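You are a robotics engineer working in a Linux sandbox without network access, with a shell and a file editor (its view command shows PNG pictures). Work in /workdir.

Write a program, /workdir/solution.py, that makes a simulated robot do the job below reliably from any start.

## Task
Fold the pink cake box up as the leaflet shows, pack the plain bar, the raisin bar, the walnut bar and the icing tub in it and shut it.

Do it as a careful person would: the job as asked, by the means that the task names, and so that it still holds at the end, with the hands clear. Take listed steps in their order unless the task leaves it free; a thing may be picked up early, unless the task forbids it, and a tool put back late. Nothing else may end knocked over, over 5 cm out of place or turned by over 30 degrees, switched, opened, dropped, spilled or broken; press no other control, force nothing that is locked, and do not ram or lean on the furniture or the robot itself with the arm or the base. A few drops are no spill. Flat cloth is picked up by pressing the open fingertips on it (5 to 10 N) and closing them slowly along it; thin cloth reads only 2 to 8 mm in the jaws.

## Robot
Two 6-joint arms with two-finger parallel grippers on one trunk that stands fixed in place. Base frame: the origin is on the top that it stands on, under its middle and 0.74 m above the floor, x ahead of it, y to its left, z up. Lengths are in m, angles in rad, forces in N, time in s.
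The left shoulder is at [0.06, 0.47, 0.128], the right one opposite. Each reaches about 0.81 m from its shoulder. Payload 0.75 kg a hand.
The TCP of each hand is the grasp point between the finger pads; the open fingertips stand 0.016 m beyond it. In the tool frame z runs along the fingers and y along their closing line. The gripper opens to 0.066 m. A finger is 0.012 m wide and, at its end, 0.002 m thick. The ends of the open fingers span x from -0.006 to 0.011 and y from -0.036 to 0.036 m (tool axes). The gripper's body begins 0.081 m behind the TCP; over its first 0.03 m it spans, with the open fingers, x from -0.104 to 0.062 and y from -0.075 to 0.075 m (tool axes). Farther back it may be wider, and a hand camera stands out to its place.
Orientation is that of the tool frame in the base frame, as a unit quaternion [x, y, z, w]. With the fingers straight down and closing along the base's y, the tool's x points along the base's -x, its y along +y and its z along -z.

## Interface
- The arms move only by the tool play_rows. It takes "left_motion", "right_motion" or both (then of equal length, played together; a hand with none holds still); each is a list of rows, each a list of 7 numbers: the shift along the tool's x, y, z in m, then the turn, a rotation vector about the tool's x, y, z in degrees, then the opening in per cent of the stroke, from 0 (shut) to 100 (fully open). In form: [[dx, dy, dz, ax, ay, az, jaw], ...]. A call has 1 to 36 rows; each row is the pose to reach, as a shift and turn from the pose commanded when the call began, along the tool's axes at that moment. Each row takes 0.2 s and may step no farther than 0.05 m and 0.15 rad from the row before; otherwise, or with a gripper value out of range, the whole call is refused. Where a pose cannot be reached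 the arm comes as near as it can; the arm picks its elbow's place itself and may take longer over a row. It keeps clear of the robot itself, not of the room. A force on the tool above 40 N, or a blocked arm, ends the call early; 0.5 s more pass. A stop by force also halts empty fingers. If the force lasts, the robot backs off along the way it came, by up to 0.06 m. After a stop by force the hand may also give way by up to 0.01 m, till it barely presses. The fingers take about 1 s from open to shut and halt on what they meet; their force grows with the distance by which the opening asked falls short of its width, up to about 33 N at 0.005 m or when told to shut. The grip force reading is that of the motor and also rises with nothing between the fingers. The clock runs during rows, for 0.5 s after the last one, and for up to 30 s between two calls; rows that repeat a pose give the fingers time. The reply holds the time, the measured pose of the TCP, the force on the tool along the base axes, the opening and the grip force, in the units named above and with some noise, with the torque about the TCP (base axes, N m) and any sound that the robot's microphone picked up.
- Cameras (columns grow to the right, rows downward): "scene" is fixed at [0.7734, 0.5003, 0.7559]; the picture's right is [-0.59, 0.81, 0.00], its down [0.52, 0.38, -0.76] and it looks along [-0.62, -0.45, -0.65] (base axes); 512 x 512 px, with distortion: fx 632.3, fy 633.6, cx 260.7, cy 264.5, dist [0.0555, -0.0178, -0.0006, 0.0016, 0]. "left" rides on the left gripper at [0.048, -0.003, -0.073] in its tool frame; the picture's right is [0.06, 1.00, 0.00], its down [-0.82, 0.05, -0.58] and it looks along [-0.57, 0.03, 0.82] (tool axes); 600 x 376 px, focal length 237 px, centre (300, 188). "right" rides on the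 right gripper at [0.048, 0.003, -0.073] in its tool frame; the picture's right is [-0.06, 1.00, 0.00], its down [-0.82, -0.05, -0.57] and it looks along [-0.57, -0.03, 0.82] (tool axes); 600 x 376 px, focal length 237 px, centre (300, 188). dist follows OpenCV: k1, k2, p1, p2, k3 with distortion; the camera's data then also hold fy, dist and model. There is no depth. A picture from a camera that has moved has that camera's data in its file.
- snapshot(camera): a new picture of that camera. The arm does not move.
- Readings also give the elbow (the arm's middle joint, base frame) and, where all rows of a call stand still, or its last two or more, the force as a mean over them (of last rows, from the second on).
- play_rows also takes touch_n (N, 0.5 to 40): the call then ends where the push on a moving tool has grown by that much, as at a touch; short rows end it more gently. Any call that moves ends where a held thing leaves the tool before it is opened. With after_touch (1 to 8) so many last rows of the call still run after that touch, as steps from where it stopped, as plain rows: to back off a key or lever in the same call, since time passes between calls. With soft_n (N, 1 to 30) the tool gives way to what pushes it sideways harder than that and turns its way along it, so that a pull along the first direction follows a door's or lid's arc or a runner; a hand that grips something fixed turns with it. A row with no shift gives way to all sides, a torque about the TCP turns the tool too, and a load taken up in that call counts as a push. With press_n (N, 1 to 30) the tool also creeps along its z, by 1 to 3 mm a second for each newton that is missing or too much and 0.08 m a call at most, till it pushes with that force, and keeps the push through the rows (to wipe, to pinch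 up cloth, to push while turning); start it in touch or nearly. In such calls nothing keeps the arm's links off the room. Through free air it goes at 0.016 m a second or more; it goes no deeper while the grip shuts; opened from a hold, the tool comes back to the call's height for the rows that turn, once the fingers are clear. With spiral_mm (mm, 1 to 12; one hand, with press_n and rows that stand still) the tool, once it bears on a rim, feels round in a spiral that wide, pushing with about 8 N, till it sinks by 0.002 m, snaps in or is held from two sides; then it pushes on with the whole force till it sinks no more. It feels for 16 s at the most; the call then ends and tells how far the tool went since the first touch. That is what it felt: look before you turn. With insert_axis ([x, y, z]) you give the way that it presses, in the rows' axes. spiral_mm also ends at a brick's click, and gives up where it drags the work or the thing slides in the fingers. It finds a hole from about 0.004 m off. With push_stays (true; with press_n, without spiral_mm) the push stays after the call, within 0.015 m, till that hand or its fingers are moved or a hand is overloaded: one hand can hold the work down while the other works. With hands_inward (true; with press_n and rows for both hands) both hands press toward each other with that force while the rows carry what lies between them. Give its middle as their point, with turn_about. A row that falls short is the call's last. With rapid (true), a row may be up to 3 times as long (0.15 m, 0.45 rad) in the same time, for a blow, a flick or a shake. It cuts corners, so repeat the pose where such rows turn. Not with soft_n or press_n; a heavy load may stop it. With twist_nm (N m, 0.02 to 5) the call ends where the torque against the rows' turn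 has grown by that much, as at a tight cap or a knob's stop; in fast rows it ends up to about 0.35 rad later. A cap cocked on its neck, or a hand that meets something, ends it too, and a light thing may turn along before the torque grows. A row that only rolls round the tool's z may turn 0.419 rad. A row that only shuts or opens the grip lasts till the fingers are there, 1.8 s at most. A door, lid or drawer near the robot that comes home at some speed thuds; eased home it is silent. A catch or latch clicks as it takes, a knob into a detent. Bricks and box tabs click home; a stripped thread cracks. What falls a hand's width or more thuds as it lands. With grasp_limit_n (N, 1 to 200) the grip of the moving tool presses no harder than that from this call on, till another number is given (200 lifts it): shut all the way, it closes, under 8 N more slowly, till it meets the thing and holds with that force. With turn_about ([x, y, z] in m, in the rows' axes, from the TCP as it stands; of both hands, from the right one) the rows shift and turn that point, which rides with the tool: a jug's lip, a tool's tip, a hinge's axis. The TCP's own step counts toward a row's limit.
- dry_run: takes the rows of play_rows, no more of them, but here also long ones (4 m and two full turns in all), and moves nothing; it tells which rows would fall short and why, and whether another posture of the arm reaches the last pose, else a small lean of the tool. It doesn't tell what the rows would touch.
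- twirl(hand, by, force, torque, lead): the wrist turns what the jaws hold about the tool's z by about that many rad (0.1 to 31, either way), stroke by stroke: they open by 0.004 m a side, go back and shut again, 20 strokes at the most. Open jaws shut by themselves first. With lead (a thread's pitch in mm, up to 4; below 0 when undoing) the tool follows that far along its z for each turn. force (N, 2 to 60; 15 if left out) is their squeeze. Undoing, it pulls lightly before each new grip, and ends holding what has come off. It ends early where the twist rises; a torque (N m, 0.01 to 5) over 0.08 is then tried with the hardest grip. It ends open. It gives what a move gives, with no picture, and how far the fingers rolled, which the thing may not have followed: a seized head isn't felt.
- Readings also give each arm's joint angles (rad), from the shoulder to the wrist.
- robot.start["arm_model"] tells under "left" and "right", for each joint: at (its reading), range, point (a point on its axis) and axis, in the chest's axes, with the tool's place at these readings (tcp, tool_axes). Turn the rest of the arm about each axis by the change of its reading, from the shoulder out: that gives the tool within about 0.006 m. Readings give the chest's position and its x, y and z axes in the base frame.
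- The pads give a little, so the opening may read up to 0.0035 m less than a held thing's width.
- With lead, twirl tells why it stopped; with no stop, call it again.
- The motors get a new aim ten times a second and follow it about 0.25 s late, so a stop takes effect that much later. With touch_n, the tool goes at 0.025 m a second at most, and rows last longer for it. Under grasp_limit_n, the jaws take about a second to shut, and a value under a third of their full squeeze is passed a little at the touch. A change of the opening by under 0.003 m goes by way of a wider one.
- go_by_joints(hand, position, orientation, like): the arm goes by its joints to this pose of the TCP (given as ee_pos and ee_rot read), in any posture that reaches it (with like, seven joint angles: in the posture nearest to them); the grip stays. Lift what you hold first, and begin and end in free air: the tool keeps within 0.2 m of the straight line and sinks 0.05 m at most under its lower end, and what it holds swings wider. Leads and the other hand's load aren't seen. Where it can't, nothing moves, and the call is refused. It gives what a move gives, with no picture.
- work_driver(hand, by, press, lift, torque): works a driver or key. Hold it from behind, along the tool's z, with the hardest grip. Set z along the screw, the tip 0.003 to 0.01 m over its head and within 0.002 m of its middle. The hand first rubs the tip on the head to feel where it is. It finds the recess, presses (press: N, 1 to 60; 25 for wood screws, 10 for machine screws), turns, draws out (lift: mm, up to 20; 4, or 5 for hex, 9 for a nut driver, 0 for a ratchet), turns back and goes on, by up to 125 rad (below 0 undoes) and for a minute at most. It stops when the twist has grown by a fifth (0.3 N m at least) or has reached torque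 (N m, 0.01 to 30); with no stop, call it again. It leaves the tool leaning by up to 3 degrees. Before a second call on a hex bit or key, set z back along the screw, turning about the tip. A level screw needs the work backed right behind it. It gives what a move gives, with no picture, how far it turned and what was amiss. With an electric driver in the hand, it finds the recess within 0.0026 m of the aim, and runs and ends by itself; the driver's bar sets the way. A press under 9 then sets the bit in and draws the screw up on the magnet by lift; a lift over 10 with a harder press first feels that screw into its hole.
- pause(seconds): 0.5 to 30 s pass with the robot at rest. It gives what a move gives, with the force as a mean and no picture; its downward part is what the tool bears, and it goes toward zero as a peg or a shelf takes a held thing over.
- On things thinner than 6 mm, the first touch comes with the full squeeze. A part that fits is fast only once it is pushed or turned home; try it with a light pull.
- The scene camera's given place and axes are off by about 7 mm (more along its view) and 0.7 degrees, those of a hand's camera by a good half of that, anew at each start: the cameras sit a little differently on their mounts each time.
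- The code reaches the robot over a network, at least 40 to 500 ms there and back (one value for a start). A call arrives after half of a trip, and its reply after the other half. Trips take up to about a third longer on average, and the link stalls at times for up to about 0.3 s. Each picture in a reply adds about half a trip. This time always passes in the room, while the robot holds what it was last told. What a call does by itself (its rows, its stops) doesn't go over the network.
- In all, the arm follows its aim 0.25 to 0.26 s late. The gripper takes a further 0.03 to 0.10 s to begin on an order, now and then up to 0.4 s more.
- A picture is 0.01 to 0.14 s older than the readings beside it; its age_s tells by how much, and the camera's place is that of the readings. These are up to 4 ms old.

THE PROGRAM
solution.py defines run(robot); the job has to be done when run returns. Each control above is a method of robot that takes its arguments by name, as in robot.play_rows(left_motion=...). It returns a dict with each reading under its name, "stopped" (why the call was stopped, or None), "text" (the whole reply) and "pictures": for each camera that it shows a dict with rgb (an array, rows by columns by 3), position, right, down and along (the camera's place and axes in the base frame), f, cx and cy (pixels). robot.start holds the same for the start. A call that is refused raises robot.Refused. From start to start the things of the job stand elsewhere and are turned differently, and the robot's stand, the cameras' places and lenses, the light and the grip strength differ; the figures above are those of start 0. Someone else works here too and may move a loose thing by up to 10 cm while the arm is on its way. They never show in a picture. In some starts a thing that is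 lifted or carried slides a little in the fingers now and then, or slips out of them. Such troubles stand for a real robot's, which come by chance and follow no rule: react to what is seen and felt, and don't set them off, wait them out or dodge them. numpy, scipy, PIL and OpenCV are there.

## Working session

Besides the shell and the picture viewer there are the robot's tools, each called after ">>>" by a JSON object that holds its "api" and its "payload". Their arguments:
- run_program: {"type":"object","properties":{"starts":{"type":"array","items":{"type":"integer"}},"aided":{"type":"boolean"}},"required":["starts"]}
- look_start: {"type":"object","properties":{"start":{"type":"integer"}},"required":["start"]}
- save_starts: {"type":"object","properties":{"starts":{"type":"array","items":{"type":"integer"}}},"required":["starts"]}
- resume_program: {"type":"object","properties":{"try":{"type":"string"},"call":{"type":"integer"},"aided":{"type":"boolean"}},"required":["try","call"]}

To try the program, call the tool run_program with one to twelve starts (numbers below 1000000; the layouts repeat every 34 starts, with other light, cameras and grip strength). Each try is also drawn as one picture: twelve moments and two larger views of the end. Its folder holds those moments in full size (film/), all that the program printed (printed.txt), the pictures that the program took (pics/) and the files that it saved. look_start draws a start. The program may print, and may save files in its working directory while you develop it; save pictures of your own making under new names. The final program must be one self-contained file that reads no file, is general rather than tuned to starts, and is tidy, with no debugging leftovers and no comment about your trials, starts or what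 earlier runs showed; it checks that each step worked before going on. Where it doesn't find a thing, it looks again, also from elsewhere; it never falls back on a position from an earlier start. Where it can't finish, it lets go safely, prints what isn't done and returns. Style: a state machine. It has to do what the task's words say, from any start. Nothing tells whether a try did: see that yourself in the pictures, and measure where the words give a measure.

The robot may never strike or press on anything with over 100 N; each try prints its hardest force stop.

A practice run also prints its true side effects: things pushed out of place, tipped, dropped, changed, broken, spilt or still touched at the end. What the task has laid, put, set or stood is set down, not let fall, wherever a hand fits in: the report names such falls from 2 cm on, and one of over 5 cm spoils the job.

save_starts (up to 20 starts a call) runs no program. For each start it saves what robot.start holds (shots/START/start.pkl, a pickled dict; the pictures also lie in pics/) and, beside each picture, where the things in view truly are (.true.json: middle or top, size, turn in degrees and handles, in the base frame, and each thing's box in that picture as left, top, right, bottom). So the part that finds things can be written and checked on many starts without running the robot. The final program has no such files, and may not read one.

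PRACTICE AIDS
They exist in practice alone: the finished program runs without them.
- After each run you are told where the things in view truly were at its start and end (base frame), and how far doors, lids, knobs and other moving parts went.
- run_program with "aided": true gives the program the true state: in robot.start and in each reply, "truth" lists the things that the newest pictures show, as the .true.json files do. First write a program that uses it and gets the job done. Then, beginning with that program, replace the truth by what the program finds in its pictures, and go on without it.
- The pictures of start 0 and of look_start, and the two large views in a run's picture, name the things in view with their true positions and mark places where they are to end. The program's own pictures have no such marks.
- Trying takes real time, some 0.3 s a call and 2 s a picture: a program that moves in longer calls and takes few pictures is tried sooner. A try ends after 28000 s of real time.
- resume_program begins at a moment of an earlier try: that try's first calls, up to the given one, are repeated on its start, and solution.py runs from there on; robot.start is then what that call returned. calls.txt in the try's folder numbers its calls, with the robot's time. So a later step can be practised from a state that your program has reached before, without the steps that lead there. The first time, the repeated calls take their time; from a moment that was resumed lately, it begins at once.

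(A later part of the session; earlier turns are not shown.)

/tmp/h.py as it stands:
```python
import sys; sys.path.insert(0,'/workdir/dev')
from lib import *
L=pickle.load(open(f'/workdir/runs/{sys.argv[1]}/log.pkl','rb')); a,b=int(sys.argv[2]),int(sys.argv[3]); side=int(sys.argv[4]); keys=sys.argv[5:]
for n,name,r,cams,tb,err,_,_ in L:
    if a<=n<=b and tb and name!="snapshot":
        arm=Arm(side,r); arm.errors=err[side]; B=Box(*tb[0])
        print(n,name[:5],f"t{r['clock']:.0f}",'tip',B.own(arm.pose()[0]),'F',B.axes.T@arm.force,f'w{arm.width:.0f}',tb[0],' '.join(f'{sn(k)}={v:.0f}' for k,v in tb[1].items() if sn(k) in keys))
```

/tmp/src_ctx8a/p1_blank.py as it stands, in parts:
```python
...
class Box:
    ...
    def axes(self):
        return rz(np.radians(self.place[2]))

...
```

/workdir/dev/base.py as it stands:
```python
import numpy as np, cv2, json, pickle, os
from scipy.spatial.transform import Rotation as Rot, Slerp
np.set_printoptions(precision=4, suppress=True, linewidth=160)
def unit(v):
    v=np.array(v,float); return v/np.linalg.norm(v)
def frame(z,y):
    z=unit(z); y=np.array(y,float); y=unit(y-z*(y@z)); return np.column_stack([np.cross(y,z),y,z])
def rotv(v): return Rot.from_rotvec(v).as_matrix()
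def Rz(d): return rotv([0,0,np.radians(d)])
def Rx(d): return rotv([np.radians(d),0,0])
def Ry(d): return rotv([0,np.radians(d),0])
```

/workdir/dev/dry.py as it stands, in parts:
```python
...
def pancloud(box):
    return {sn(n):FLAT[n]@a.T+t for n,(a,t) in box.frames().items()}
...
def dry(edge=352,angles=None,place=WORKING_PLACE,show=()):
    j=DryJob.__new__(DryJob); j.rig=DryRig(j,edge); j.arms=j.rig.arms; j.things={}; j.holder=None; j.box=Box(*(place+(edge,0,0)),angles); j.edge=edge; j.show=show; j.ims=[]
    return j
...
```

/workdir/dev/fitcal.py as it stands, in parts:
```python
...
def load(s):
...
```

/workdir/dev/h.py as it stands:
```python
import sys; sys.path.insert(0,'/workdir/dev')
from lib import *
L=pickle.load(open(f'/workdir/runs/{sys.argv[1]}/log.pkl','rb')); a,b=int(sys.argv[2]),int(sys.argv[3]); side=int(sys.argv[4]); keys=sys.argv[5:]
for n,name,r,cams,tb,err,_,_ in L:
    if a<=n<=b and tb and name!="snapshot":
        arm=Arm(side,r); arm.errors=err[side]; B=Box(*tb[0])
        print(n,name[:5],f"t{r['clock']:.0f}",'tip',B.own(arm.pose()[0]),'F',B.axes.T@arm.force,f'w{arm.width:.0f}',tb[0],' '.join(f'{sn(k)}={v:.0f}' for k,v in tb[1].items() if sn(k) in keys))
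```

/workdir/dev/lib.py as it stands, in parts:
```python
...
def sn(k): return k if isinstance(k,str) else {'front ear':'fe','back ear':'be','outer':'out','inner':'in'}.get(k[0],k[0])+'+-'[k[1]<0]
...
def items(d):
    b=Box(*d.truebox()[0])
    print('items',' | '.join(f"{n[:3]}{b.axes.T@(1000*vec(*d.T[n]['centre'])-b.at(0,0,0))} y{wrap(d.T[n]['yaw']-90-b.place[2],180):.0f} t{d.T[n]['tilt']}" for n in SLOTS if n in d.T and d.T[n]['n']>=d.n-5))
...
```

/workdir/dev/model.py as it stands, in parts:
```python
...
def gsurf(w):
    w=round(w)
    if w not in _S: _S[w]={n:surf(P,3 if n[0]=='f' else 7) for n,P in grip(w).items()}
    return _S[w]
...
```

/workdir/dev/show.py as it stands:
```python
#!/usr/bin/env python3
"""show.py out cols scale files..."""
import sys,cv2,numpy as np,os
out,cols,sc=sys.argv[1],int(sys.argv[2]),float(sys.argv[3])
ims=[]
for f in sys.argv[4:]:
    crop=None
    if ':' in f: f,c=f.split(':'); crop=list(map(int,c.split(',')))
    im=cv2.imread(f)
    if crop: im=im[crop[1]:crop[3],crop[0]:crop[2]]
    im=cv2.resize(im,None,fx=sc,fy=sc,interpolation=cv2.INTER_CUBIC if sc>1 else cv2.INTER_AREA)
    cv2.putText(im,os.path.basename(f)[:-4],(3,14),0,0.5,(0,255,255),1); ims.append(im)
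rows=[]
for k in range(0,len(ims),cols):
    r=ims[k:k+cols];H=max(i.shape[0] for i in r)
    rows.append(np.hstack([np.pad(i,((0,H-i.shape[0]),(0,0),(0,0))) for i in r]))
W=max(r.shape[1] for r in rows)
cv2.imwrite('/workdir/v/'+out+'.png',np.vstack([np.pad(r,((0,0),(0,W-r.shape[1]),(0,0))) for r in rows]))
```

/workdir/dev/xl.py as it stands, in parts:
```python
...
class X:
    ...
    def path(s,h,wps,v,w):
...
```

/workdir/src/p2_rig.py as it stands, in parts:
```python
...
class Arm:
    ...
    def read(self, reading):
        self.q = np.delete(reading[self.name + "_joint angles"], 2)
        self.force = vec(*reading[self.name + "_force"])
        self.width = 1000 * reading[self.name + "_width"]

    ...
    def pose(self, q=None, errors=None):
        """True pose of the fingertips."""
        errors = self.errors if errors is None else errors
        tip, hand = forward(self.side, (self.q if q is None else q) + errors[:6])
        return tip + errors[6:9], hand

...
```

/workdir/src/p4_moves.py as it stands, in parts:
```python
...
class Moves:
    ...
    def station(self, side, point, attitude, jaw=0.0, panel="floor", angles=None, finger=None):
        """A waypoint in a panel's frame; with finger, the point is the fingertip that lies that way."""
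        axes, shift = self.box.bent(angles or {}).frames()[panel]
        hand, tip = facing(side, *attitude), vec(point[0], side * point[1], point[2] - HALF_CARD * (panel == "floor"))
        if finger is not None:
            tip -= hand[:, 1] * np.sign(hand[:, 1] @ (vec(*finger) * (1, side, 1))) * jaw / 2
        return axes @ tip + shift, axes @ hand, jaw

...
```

```bash
cd /workdir; cat > dev/h2.py <<'EOF'
import sys; sys.path.insert(0,'/workdir/dev')
from lib import *
import re
for s in sys.argv[1:]:
    run=f'/workdir/runs/{s}'; L=pickle.load(open(run+'/log.pkl','rb')); txt=open(run+'/out.txt').read()
    a=int(re.search(r'\[(\d+)\]   seesaw',txt)[1]); b=int(re.search(r'\[(\d+)\]   held',txt)[1]); print(s,a,b)
    for n,name,r,cams,tb,err,T,_ in L:
        if a-2<=n<=b+2 and tb and name!='snapshot':
            B=Box(*tb[0]); out=[]
            for side in SIDES:
                arm=Arm(side,r); arm.errors=err[side]; tip,hand=arm.pose()
                if side==RIGHT: tip=tip-hand[:,1]*np.sign(hand[2,1])*arm.width/2
                out.append(f'{B.own(tip).round()} F{(B.axes.T@arm.force).round()}' if tip[2]<150 else '-')
            print(n,'R',out[0],'L',out[1],tb[0],f't{tb[2]} z{tb[3]:.0f}',' '.join(f'{sn(k)}={v:.0f}' for k,v in tb[1].items() if abs(v)>2))
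EOF
python dev/h2.py 045_start28 045_start11 045_start16 | cut -c1-170
```

```text
045_start28 63 76
61 R - L [103. -72.  10.] F[-1.  6.  1.] [298. -96.  25.] t0 z1 
62 R - L [100. -68. -15.] F[ 1. -0.  3.] [301. -96.  24.] t18 z18 
63 R - L [ 99. -67. -20.] F[ 1. -2.  1.] [303. -96.  24.] t21 z21 
64 R [-136. -136.  125.] F[-3.  1. -0.] L [ 97. -66. -21.] F[ 1. -2.  1.] [304. -96.  24.] t23 z22 
65 R [-132. -135.  129.] F[-1. -0. -1.] L [ 97. -66. -21.] F[ 0. -0.  2.] [304. -96.  24.] t23 z22 
66 R [-135. -136.    8.] F[ 1. -1. -0.] L [ 98. -64. -23.] F[ 1. -0.  2.] [304. -96.  23.] t23 z23 
67 R [-128. -138.   11.] F[-0. -0. -2.] L [ 98. -64. -23.] F[0. 0. 1.] [304. -96.  23.] t23 z23 
68 R [-128. -136.   12.] F[-2.  1. -0.] L [ 98. -64. -23.] F[-1. -1.  2.] [304. -96.  23.] t24 z23 
69 R [-132. -136.    8.] F[0. 0. 1.] L [ 98. -64. -22.] F[1. 1. 2.] [304. -96.  23.] t24 z23 
70 R [-130. -113.   11.] F[ 2. -2. -2.] L [ 92. -56. -23.] F[-1.  1.  1.] [317. -84.  14.] t22 z16 back=-3 front=-4
71 R [-124. -115.   11.] F[ 1.  1. -1.] L [101. -55.  30.] F[ 1. -0. -2.] [311. -83.  14.] t0 z1 
72 R [-124. -115.   11.] F[ 1.  0. -1.] L [  1.  18. 109.] F[ 2. -5.  0.] [311. -83.  14.] t0 z1 
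73 R [-124. -115.   11.] F[ 1.  1. -2.] L [ 7. -0. 12.] F[-1.  4.  1.] [311. -83.  14.] t0 z1 
74 R [-124. -115.   11.] F[ 1. -0. -1.] L [ 8. -0.  9.] F[-1.  3.  1.] [311. -83.  14.] t0 z1 
75 R [-125. -113.   11.] F[ 1.  0. -1.] L [8. 0. 7.] F[-0.  6. 26.] [312. -85.  14.] t0 z1 
77 R [-89. -72.  81.] F[-0. -0. -3.] L [8. 0. 6.] F[ 1.  4. 27.] [312. -85.  14.] t0 z1 
78 R [-83. -72.  83.] F[ 3. -1. -2.] L [8. 0. 6.] F[-0.  7. 29.] [312. -85.  14.] t0 z1 
045_start11 78 91
76 R - L [102. -72.   9.] F[-0.  1.  1.] [302. -97.  24.] t0 z1 
77 R - L [ 98. -68. -15.] F[-0. -0.  2.] [305. -97.  23.] t18 z17 
78 R - L [ 97. -68. -18.] F[ 1. -0.  2.] [306. -97.  23.] t20 z19 
79 R [-134. -136.  125.] F[-3.  1.  0.] L [ 97. -68. -19.] F[0. 1. 1.] [306. -97.  23.] t22 z20 
80 R [-133. -135.  130.] F[-2.  1. -0.] L [ 96. -67. -19.] F[-0. -1.  2.] [307. -97.  23.] t22 z20 
81 R [-134. -134.    6.] F[ 1. -1.  2.] L [ 95. -67. -21.] F[ 1. -2.  1.] [307. -97.  23.] t23 z21 
82 R [-132. -135.   12.] F[ 0. -0. -1.] L [ 95. -67. -21.] F[ 0. -2.  1.] [307. -97.  23.] t23 z21 
83 R [-128.  -86.   10.] F[ 1.  0. -1.] L [ 95. -65. -21.] F[-1.  1.  1.] [308. -96.  22.] t23 z21 front=-2
84 R [-123.  -91.   11.] F[-1.  1. -0.] L [100. -70.  32.] F[ 2. -1. -3.] [301. -93.  22.] t5 z16 
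85 R [-122.  -91.   12.] F[-1.  0. -1.] L [ 24.  21. 109.] F[ 1. -5. -0.] [301. -93.  22.] t5 z16 out+=2
86 R [-122.  -90.   12.] F[ 0. -1. -0.] L [25.  2. 14.] F[-0.  4.  2.] [301. -94.  22.] t5 z11 fe+=3 be-=7
87 R [-121.  -92.   12.] F[-1. -0. -1.] L [24.  1. 11.] F[-1.  6.  4.] [301. -94.  21.] t6 z7 be-=12 back=4 front=4
88 R [-121.  -92.   12.] F[-1.  1. -1.] L [24.  1. 11.] F[ 0. -1.  3.] [301. -94.  21.] t6 z7 be-=13 back=5 front=4 wing-=2
89 R [-120.  -95.   12.] F[-1. -0. -1.] L [24.  1.  9.] F[ 1. -3.  7.] [300. -92.  21.] t4 z5 be-=14 back=8 front=4 wing-=3
90 R [-118.  -98.   12.] F[-1. -1. -1.] L [23.  1.  7.] F[ 1.  2. 27.] [299. -91.  20.] t0 z1 be-=20 back=14 wing-=4
92 R [-70. -92.  70.] F[  0.  -7. -10.] L [26.  1. 10.] F[-2.  5. 30.] [290. -91.  13.] t7 z8 be-=10 back=75 front=7 wing-=-35 lid=4
93 R [-66. -90.  73.] F[ 3. -6. -5.] L [25.  1. 11.] F[-3.  6. 28.] [290. -91.  13.] t8 z9 be-=8 back=80 front=8 wing-=-51 lid=10
045_start16 64 77
62 R - L [104. -73.  13.] F[-1.  5.  0.] [297. -95.  25.] t0 z1 
63 R - L [102. -73.  10.] F[-1.  5.  0.] [297. -95.  25.] t0 z1 
64 R - L [ 95. -68. -18.] F[ 1. -1.  2.] [302. -95.  24.] t21 z21 
65 R [-133. -138.  125.] F[-2.  1.  1.] L [ 95. -65. -20.] F[0. 0. 1.] [303. -95.  23.] t23 z23 
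66 R [-132. -138.  130.] F[-1.  1. -0.] L [ 95. -64. -20.] F[-0.  0.  1.] [303. -95.  23.] t23 z23 
67 R [-132. -136.    6.] F[ 0. -0.  1.] L [ 95. -65. -20.] F[ 2. -0.  1.] [303. -95.  23.] t24 z23 
68 R [-129. -136.   12.] F[ 3. -1. -2.] L [ 95. -64. -22.] F[-0. -0.  1.] [303. -95.  23.] t24 z24 
69 R [-129.  -88.   11.] F[ 2. -1. -1.] L [ 96. -64. -22.] F[-1.  0.  2.] [304. -93.  22.] t23 z23 back=-3 front=-4
70 R [-123.  -94.   12.] F[ 3. -0. -2.] L [104. -68.  28.] F[ 1. -1. -1.] [296. -90.  22.] t5 z16 
71 R [-122.  -94.   11.] F[ 2. -0. -2.] L [ 19.  20. 111.] F[ 1. -6. -0.] [296. -90.  22.] t5 z15 out+=2
72 R [-121.  -94.   11.] F[ 1. -0. -2.] L [22.  4. 12.] F[-1.  5.  3.] [297. -92.  21.] t5 z9 be-=8 back=3 front=4 fe+=2
73 R [-122.  -93.   11.] F[ 1. -1. -2.] L [21.  2. 11.] F[-2.  4.  2.] [298. -92.  21.] t5 z8 be-=10 back=4 front=5
74 R [-121.  -96.   12.] F[ 1. -1. -2.] L [22.  3. 10.] F[-0. -0.  4.] [298. -91.  20.] t6 z7 be-=11 back=4 front=5 wing-=2
75 R [-121.  -96.   12.] F[ 1.  0. -2.] L [23.  3.  9.] F[-1.  2.  5.] [297. -91.  20.] t5 z6 be-=12 back=6 front=4 wing-=3
76 R [-120.  -97.   11.] F[ 1. -1. -2.] L [22.  3.  6.] F[-0.  6. 27.] [297. -91.  20.] t0 z1 be-=16 back=16 wing-=10
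78 R [-85. -79.  79.] F[-1.  0. -3.] L [22.  3.  5.] F[-0.  5. 25.] [294. -90.  16.] t0 z1 be-=4 back=72 wing-=9 lid=3
79 R [-79. -78.  81.] F[ 2. -0.  1.] L [22.  3.  5.] F[-1.  3. 25.] [294. -90.  16.] t0 z1 be-=4 back=78 wing-=9
```

```bash
cd /workdir/dev; sed -n 1,107p model.py | cut -c1-220 | head -70
```

```text
"""offline geometry: blank, grippers, clearances, drawing (mm in the box frame unless said)"""
from base import *
from kin import *
from scipy.spatial import ConvexHull,cKDTree
def mir(P): return [(x,-y) for x,y in P][::-1]
ear=[(63,93.5),(115.5,93.5),(113.5,125),(100.5,150),(66,150),(63,147)]
bear=[(-x-.5,y) if x>70 else (-x,y) for x,y in ear][::-1]
wing=[(-119.5,88),(-124.5,101),(-137.5,115),(-155,127.5),(-171,136),(-215,136),(-231.5,88)]
PAN={ # name: parent, pivot, axis, outline
 'floor':(None,None,None,[(-61,-96),(61,-96),(61,96),(-61,96)]),
 'fwall':('floor',(61,0),(0,-1),[(61,-93.5),(117,-93.5),(117,93.5),(61,93.5)]),
 'bwall':('floor',(-61,0),(0,1),[(-118,-93.5),(-61,-93.5),(-61,93.5),(-118,93.5)]),
 'lid':('bwall',(-118,0),(0,1),[(-238,-88),(-118,-88),(-118,88),(-238,88)]),
 'tuck':('lid',(-238,0),(0,1),[(-289,-70),(-285,-79.5),(-276,-83.5),(-238,-83.5),(-238,83.5),(-276,83.5),(-285,79.5),(-289,70)])}
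for n,s in(('R',1),('L',-1)):
    f=(lambda P:P) if s>0 else mir
    PAN[n+'fear']=('fwall',(0,s*93.5),(s,0),f(ear)); PAN[n+'bear']=('bwall',(0,s*93.5),(s,0),f(bear))
    PAN[n+'wing']=('lid',(0,s*88),(s,0),f(wing))
    PAN[n+'out']=('floor',(0,s*96),(s,0),f([(-61,96),(61,96),(61,153),(-61,153)]))
    PAN[n+'top']=(n+'out',(0,s*153),(s,0),f([(-59,153),(59,153),(59,157.7),(-59,157.7)]))
    PAN[n+'in']=(n+'top',(0,s*157.7),(s,0),f([(-57.5,157.7),(57.5,157.7),(55.5,213),(-55.5,213)]))
def poses(A):
    T={}
    for n,(par,pv,ax,P) in PAN.items():
        if par is None: T[n]=(np.eye(3),np.array([0,0,1.])); continue
        R0,t0=T[par]; Q=rotv(np.array([*ax,0.])*np.radians(A.get(n,0))); pv=np.array([*pv,0.])
        T[n]=(R0@Q,t0+R0@(pv-Q@pv))
    return T
def panels(A):
    T=poses(A); return {n:np.array([(*p,0.) for p in PAN[n][3]])@T[n][0].T+T[n][1] for n in PAN}
def boxp(x,y,z): return np.array([(a,b,c) for a in x for b in y for c in z],float)
def grip(w):
    """convex parts in the tool frame, origin at the fingertips"""
    P={}
    for n,s in(('f+',1),('f-',-1)):
        pts=[]
        for z,x0,x1,y0,y1 in((0,-4,7,0,1.5),(-20,-9.5,12.5,0.5,10),(-45,-16,19,2,19),(-72,-24,30,3,25),(-97,-18,22,3,24)):
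            pts+=[(x,s*(w/2+y),z) for x in(x0,x1) for y in(y0,y1)]
        P[n]=np.array(pts,float)
    P['rail']=boxp((-24,26),(-75,75),(-128,-95))
    P['cam']=boxp((26,62),(-12,12),(-113,-92))
    P['d405']=boxp((-115,-60),(-23,23),(-160,-106))
    P['mount']=boxp((-60,-20),(-15,15),(-150,-110))
    P['motor']=boxp((-32,32),(-30,30),(-235,-128))
    return P
def surf(P,step=4):
    h=ConvexHull(P); out=[P]
    for t in h.simplices:
        a,b,c=P[t]; n=int(max(np.linalg.norm(b-a),np.linalg.norm(c-a),np.linalg.norm(c-b))/step)+1
        u,v=np.meshgrid(np.arange(n+1)/n,np.arange(n+1)/n); m=u+v<=1
        out.append(a+u[m][:,None]*(b-a)+v[m][:,None]*(c-a))
    Q=np.vstack(out); return Q[np.unique(np.round(Q/(step*.7)),axis=0,return_index=True)[1]] if 0 else np.vstack([P,Q[np.unique(np.round(Q/(step*.7)),axis=0,return_index=True)[1]]])
_S={}
def gsurf(w):
    w=round(w)
    if w not in _S: _S[w]={n:surf(P,3 if n[0]=='f' else 7) for n,P in grip(w).items()}
    return _S[w]
def armparts(h,tip,R,w,c,B,dense=True):
    """tip (mm) and R in the box frame; c (m), B: box pose. -> parts in the box frame, joints"""
    G={n:P@R.T+tip for n,P in (gsurf(w) if dense else grip(w)).items()}
    Rw=B@R; q=ik(h,c+B@tip/1000-Rw[:,2]*.016,Rw)
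    if q is not None:
        _,_,e,wr,Rf,_=fk(h,q,True); e=B.T@(e-c)*1000; Rf=B.T@Rf
        P=boxp((0,315),(-28,28),(-22,22)); G['fore']=(surf(P,10) if dense else P)@Rf.T+e
    return G,q
def pansurf(A,names=None):
    out={}
    for n,P in panels(A).items():
        if names and n not in names: continue
        nn=unit(np.cross(P[1]-P[0],P[2]-P[0])); out[n]=surf(np.vstack([P+nn*.8,P-nn*.8]),3)
```

```bash
cd /workdir/dev; cat > t_see.py <<'EOF'
from dry import *
import itertools
j=dry(352,None,LIFTING_PLACE); B=j.box
flat=pancloud(B); names=['back','lid','be-','wing-','floor','out-']
def tilted(th):
    piv=vec(352,0,0); return {n:cKDTree((flat[n]-piv)@ry(np.radians(th)).T+piv) for n in names}
TH=(10,13,16,19,22,25); TT={th:tilted(th) for th in TH}
for att,jaw,x,y in [((12,30,-50),60,-126,82),((12,30,-50),66,-126,82),((12,30,-60),66,-126,82),((12,30,-50),0,-126,82),((0,30,-50),66,-126,82),((12,30,-50),66,-126,70),((0,32,-65),66,-127,72),((0,36,-90),66,-127,72),((-10,30,-50),66,-127,72),((12,26,-40),66,-126,72)]:
    out=[]
    for th in TH:
        w={'lo':(99,''),'up':(99,''),'body':(99,'')}
        for yy in np.linspace(135,y,8):
            tip,H,_=j.station(RIGHT,(x-3*(yy-82)/53,yy,10.5),att,jaw,finger=(0,0,-1))
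            G={n:P@H.T+tip for n,P in model.gsurf(jaw).items()}
            lo='f+' if H[2,1]<0 else 'f-'
            for n,P in G.items():
                k='lo' if n==lo else 'up' if n[0]=='f' else 'body'
                for pn,t in TT[th].items(): w[k]=min(w[k],(t.query(P,distance_upper_bound=30)[0].min(),pn))
        out.append(f"{th}:"+'/'.join(f'{min(v[0],30):.0f}{v[1][:2]}' for v in list(w.values())[:2]))
    print(att,jaw,x,y,'zmin %.0f'%min(P[:,2].min() for n,P in G.items() if n[0]!='f'),' '.join(out))
EOF
python t_see.py
```

```text
(12, 30, -50) 60 -126 82 zmin 14 10:0be/25ba 13:0wi/19ba 16:0be/13ba 19:0be/7ba 22:1be/1ba 25:0be/0ba
(12, 30, -50) 66 -126 82 zmin 16 10:0wi/29ba 13:0be/23ba 16:0be/17ba 19:1be/11ba 22:1be/5ba 25:0be/0ba
(12, 30, -60) 66 -126 82 zmin 15 10:0be/30 13:0be/27ba 16:0be/21ba 19:0be/14ba 22:0be/7ba 25:1be/1ba
(12, 30, -50) 0 -126 82 zmin -6 10:0wi/0wi 13:0be/0be 16:0be/0be 19:1be/0be 22:1be/0be 25:0be/0be
(0, 30, -50) 66 -126 82 zmin 16 10:0wi/30 13:0wi/25ba 16:1wi/20ba 19:1wi/14ba 22:1wi/8ba 25:3wi/2ba
(12, 30, -50) 66 -126 70 zmin 16 10:0wi/28ba 13:0wi/22ba 16:0be/16ba 19:0be/9ba 22:0be/3ba 25:0be/0ba
(0, 32, -65) 66 -127 72 zmin 19 10:0wi/30 13:0wi/29ba 16:0wi/22ba 19:0wi/15ba 22:1wi/8ba 25:2wi/1ba
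(0, 36, -90) 66 -127 72 zmin 32 10:0be/30 13:0be/25li 16:0be/17li 19:0wi/8li 22:0be/0li 25:0be/0li
(-10, 30, -50) 66 -127 72 zmin 16 10:0wi/30 13:0wi/26ba 16:0wi/20ba 19:0wi/15ba 22:1wi/9ba 25:1wi/4ba
(12, 26, -40) 66 -126 72 zmin 10 10:0wi/24ba 13:0be/18ba 16:0wi/12ba 19:1be/7ba 22:1be/2ba 25:3be/0ba
```

```bash
cd /workdir; grep -nE 'STOP|Trying|items' runs/045_start33/out.txt | cut -c1-200; python dev/h.py 045_start33 512 526 1 wing+ lid | cut -c1-150; for s in 1 11 13 16 25; do echo S$s; grep -E 'STOP|Trying|SHORT' runs/045_start$s/out.txt | grep -v 'Trying.*held thing' | cut -c1-150 | head -12; done
```

```text
107:items pla[-39.3 -41.7  12. ] y2 t0 | rai[-61.1 292.   20. ] y-15 t0 | wal[-134.1  292.7   20. ] y-6 t0 | ici[-201.4  309.5   21. ] y-10 t0
115:items pla[-39. -42.  12.] y2 t0 | rai[-39.  42.  12.] y1 t0 | wal[-127.  294.   20.] y-7 t0 | ici[-194.  312.   21.] y-11 t0
123:items pla[-41. -42.  12.] y0 t0 | rai[-39.  42.  12.] y1 t0 | wal[ 14. -36.  12.] y0 t0 | ici[-195.  312.   21.] y-11 t0
124:  STOP[523] stopped in row 15 (left hand): the force on the tool passed its limit at 41 N (the readings are from after the
125:Trying to pack the icing tub: stopped in row 15 (left hand): the force on the tool passed its limit at 41 N (the readings are from after the stop); the commanded pose is now the measured one
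127:items pla[-41. -42.  12.] y0 t0 | rai[-39.  42.  12.] y1 t0 | wal[ 14. -36.  12.] y0 t0 | ici[-76. 283.  21.] y-20 t0
135:items pla[-39. -42.  12.] y0 t0 | rai[-39.  42.  12.] y2 t0 | wal[ 16. -36.  12.] y1 t0 | ici[26. 43. 13.] y70 t0
514 play_ t1051 tip [ 63.4 418.8 290.8] F [-0.2  0.  -3.3] w66 [237.   3.   0.] lid=-33 wing+=90
516 play_ t1054 tip [-92.1 291.8 222.7] F [ 1.7 -1.9  1.5] w66 [237.   3.   0.] lid=-33 wing+=90
518 play_ t1056 tip [-193.3  312.2   84.5] F [ 0.6 -1.2  1.3] w66 [237.   3.   0.] lid=-33 wing+=90
520 play_ t1058 tip [-195.2  313.1   38.7] F [-0.2  0.1  0.4] w66 [237.   3.   0.] lid=-33 wing+=90
521 play_ t1059 tip [-195.5  312.1   41.1] F [-1.  -2.6  0.4] w66 [237.   3.   0.] lid=-33 wing+=90
523 play_ t1063 tip [-129.4  289.4   28. ] F [ 1.4 -1.4 -0.2] w66 [237.   3.   0.] lid=-33 wing+=90
524 play_ t1065 tip [-131.   295.1   78.4] F [ 0.9  0.5 -2.7] w66 [237.   3.   0.] lid=-33 wing+=90
525 play_ t1067 tip [-130.3  290.8  157.8] F [-0.7 -0.5 -2.6] w66 [237.   3.   0.] lid=-33 wing+=90
526 play_ t1071 tip [ 31.7 175.4 186. ] F [-1.4  0.7 -0.3] w66 [237.   3.   0.] lid=-33 wing+=90
S1
  STOP[85] stopped in row 6 (left hand): the force on the tool passed its limit at 40 N (the readings are from after the 
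Trying to fold the back wall: stopped in row 6 (left hand): the force on the tool passed its limit at 40 N (the readings are from after the stop); the
  STOP[226] stopped in row 20 (left hand): the force on the tool passed its limit at 40 N (the readings are from after the
Trying to fold the right ears: stopped in row 20 (left hand): the force on the tool passed its limit at 40 N (the readings are from after the stop); t
  STOP[266] stopped in row 1 (right hand): the held thing left the tool; the commanded pose is now the measured one
  STOP[426] stopped in row 2 (left hand): the held thing left the tool; the commanded pose is now the measured one
  STOP[695] stopped in row 2 (left hand): the force on the tool passed its limit at 49 N (the readings are from after the 
Trying to slide the tray to the things: stopped in row 2 (left hand): the force on the tool passed its limit at 49 N (the readings are from after the 
S11
  STOP[98] stopped in row 7 (left hand): the force on the tool passed its limit at 42 N (the readings are from after the 
Trying to fold the back wall: stopped in row 7 (left hand): the force on the tool passed its limit at 42 N (the readings are from after the stop); the
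  STOP[270] stopped in row 1 (right hand): the held thing left the tool; the commanded pose is now the measured one
  STOP[370] stopped in row 1 (right hand): the held thing left the tool; the commanded pose is now the measured one
  STOP[681] stopped in row 4 (right hand): the held thing left the tool; the commanded pose is now the measured one
S13
  STOP[283] stopped in row 1 (left hand): the held thing left the tool; the commanded pose is now the measured one
S16
  STOP[218] stopped in row 1 (left hand): the held thing left the tool; the commanded pose is now the measured one
S25
  STOP[312] stopped in row 1 (right hand): the held thing left the tool; the commanded pose is now the measured one
```

```bash
cd /workdir; cp -r src /tmp/src_ctx9a; ls runs/045_start22/*.png | sed 's/.*\///' | tr '\n' ' '; cd runs/045_start22; python ../../dev/show.py w1.png 3 1 $(ls 10[0-3]_*.png 18[2-5]_*.png 25[6-9]_*.png 37[3-6]_*.png | head -12); ls /workdir/v/w1*
```

```text
002_scene.png 004_right.png 006_right.png 008_right.png 010_right.png 012_right.png 014_right.png 016_right.png 018_right.png 021_left.png 023_left.png 025_left.png 027_left.png 029_left.png 031_left.png 033_left.png 035_left.png 038_right.png 039_left.png 041_scene.png 060_right.png 061_left.png 063_scene.png 084_scene.png 100_right.png 101_left.png 103_scene.png 119_right.png 120_left.png 122_scene.png 147_right.png 148_left.png 150_scene.png 182_right.png 183_left.png 185_scene.png 223_right.png 224_left.png 226_scene.png 256_right.png 257_left.png 259_scene.png 267_right.png 268_left.png 270_scene.png 298_right.png 299_left.png 301_scene.png 311_right.png 312_left.png 314_scene.png 341_right.png 342_left.png 344_scene.png 373_right.png 374_left.png 376_scene.png 378_left.png 380_left.png 382_left.png 387_left.png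 393_left.png 400_right.png 401_left.png 403_scene.png 405_left.png 407_left.png 409_left.png 414_left.png 417_left.png 424_right.png 425_left.png 427_scene.png 429_left.png 431_left.png 435_left.png 440_left.png 443_left.png 449_right.png 450_left.png 452_scene.png 454_left.png 456_left.png 460_left.png 466_left.png 469_left.png 475_right.png 476_left.png 478_scene.png 501_right.png 502_left.png 504_scene.png 540_right.png 541_left.png 543_scene.png film.png /workdir/v/w1.png.png
```

View /workdir/v/w1.png.png

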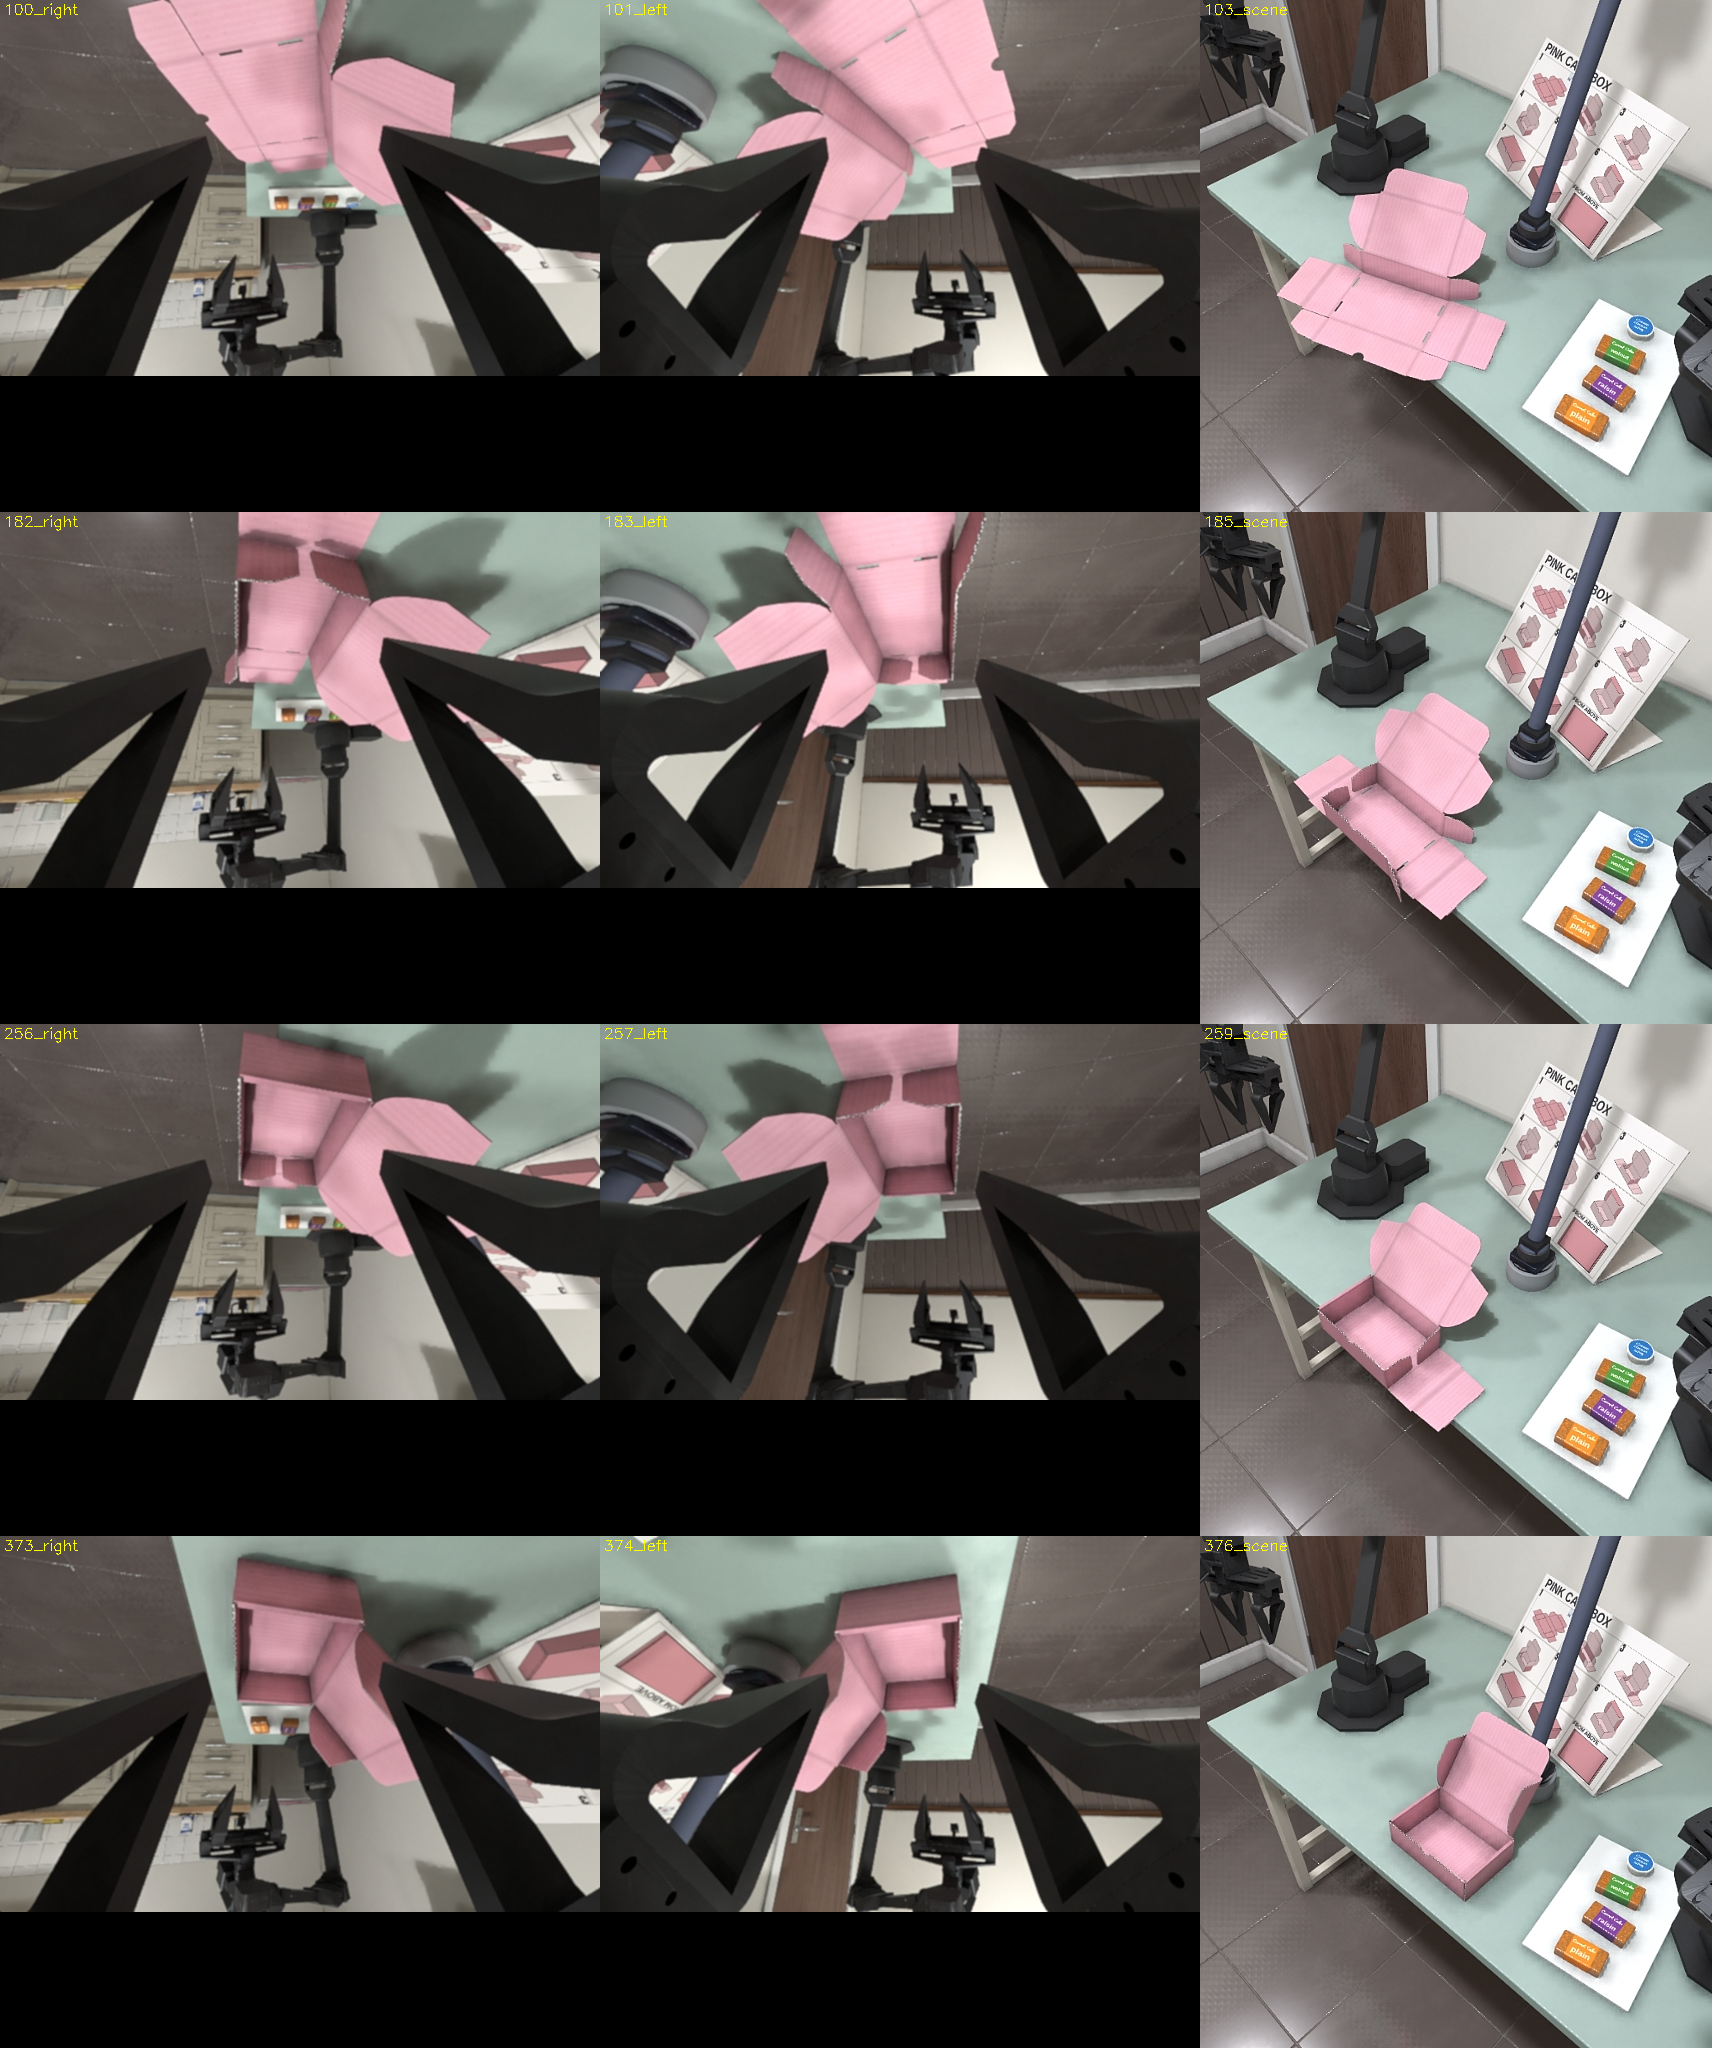

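```bash
cd /workdir/runs/045_start22; python ../../dev/show.py w1 3 1 378_left.png 380_left.png 382_left.png 387_left.png 393_left.png 456_left.png 466_left.png 469_left.png 475_right.png 476_left.png 501_right.png 540_right.png 478_scene.png 504_scene.png 543_scene.png; python -c "
import cv2; im=cv2.imread('/workdir/v/w1.png'); print(im.shape)"
```

```text
(2016, 1800, 3)
```

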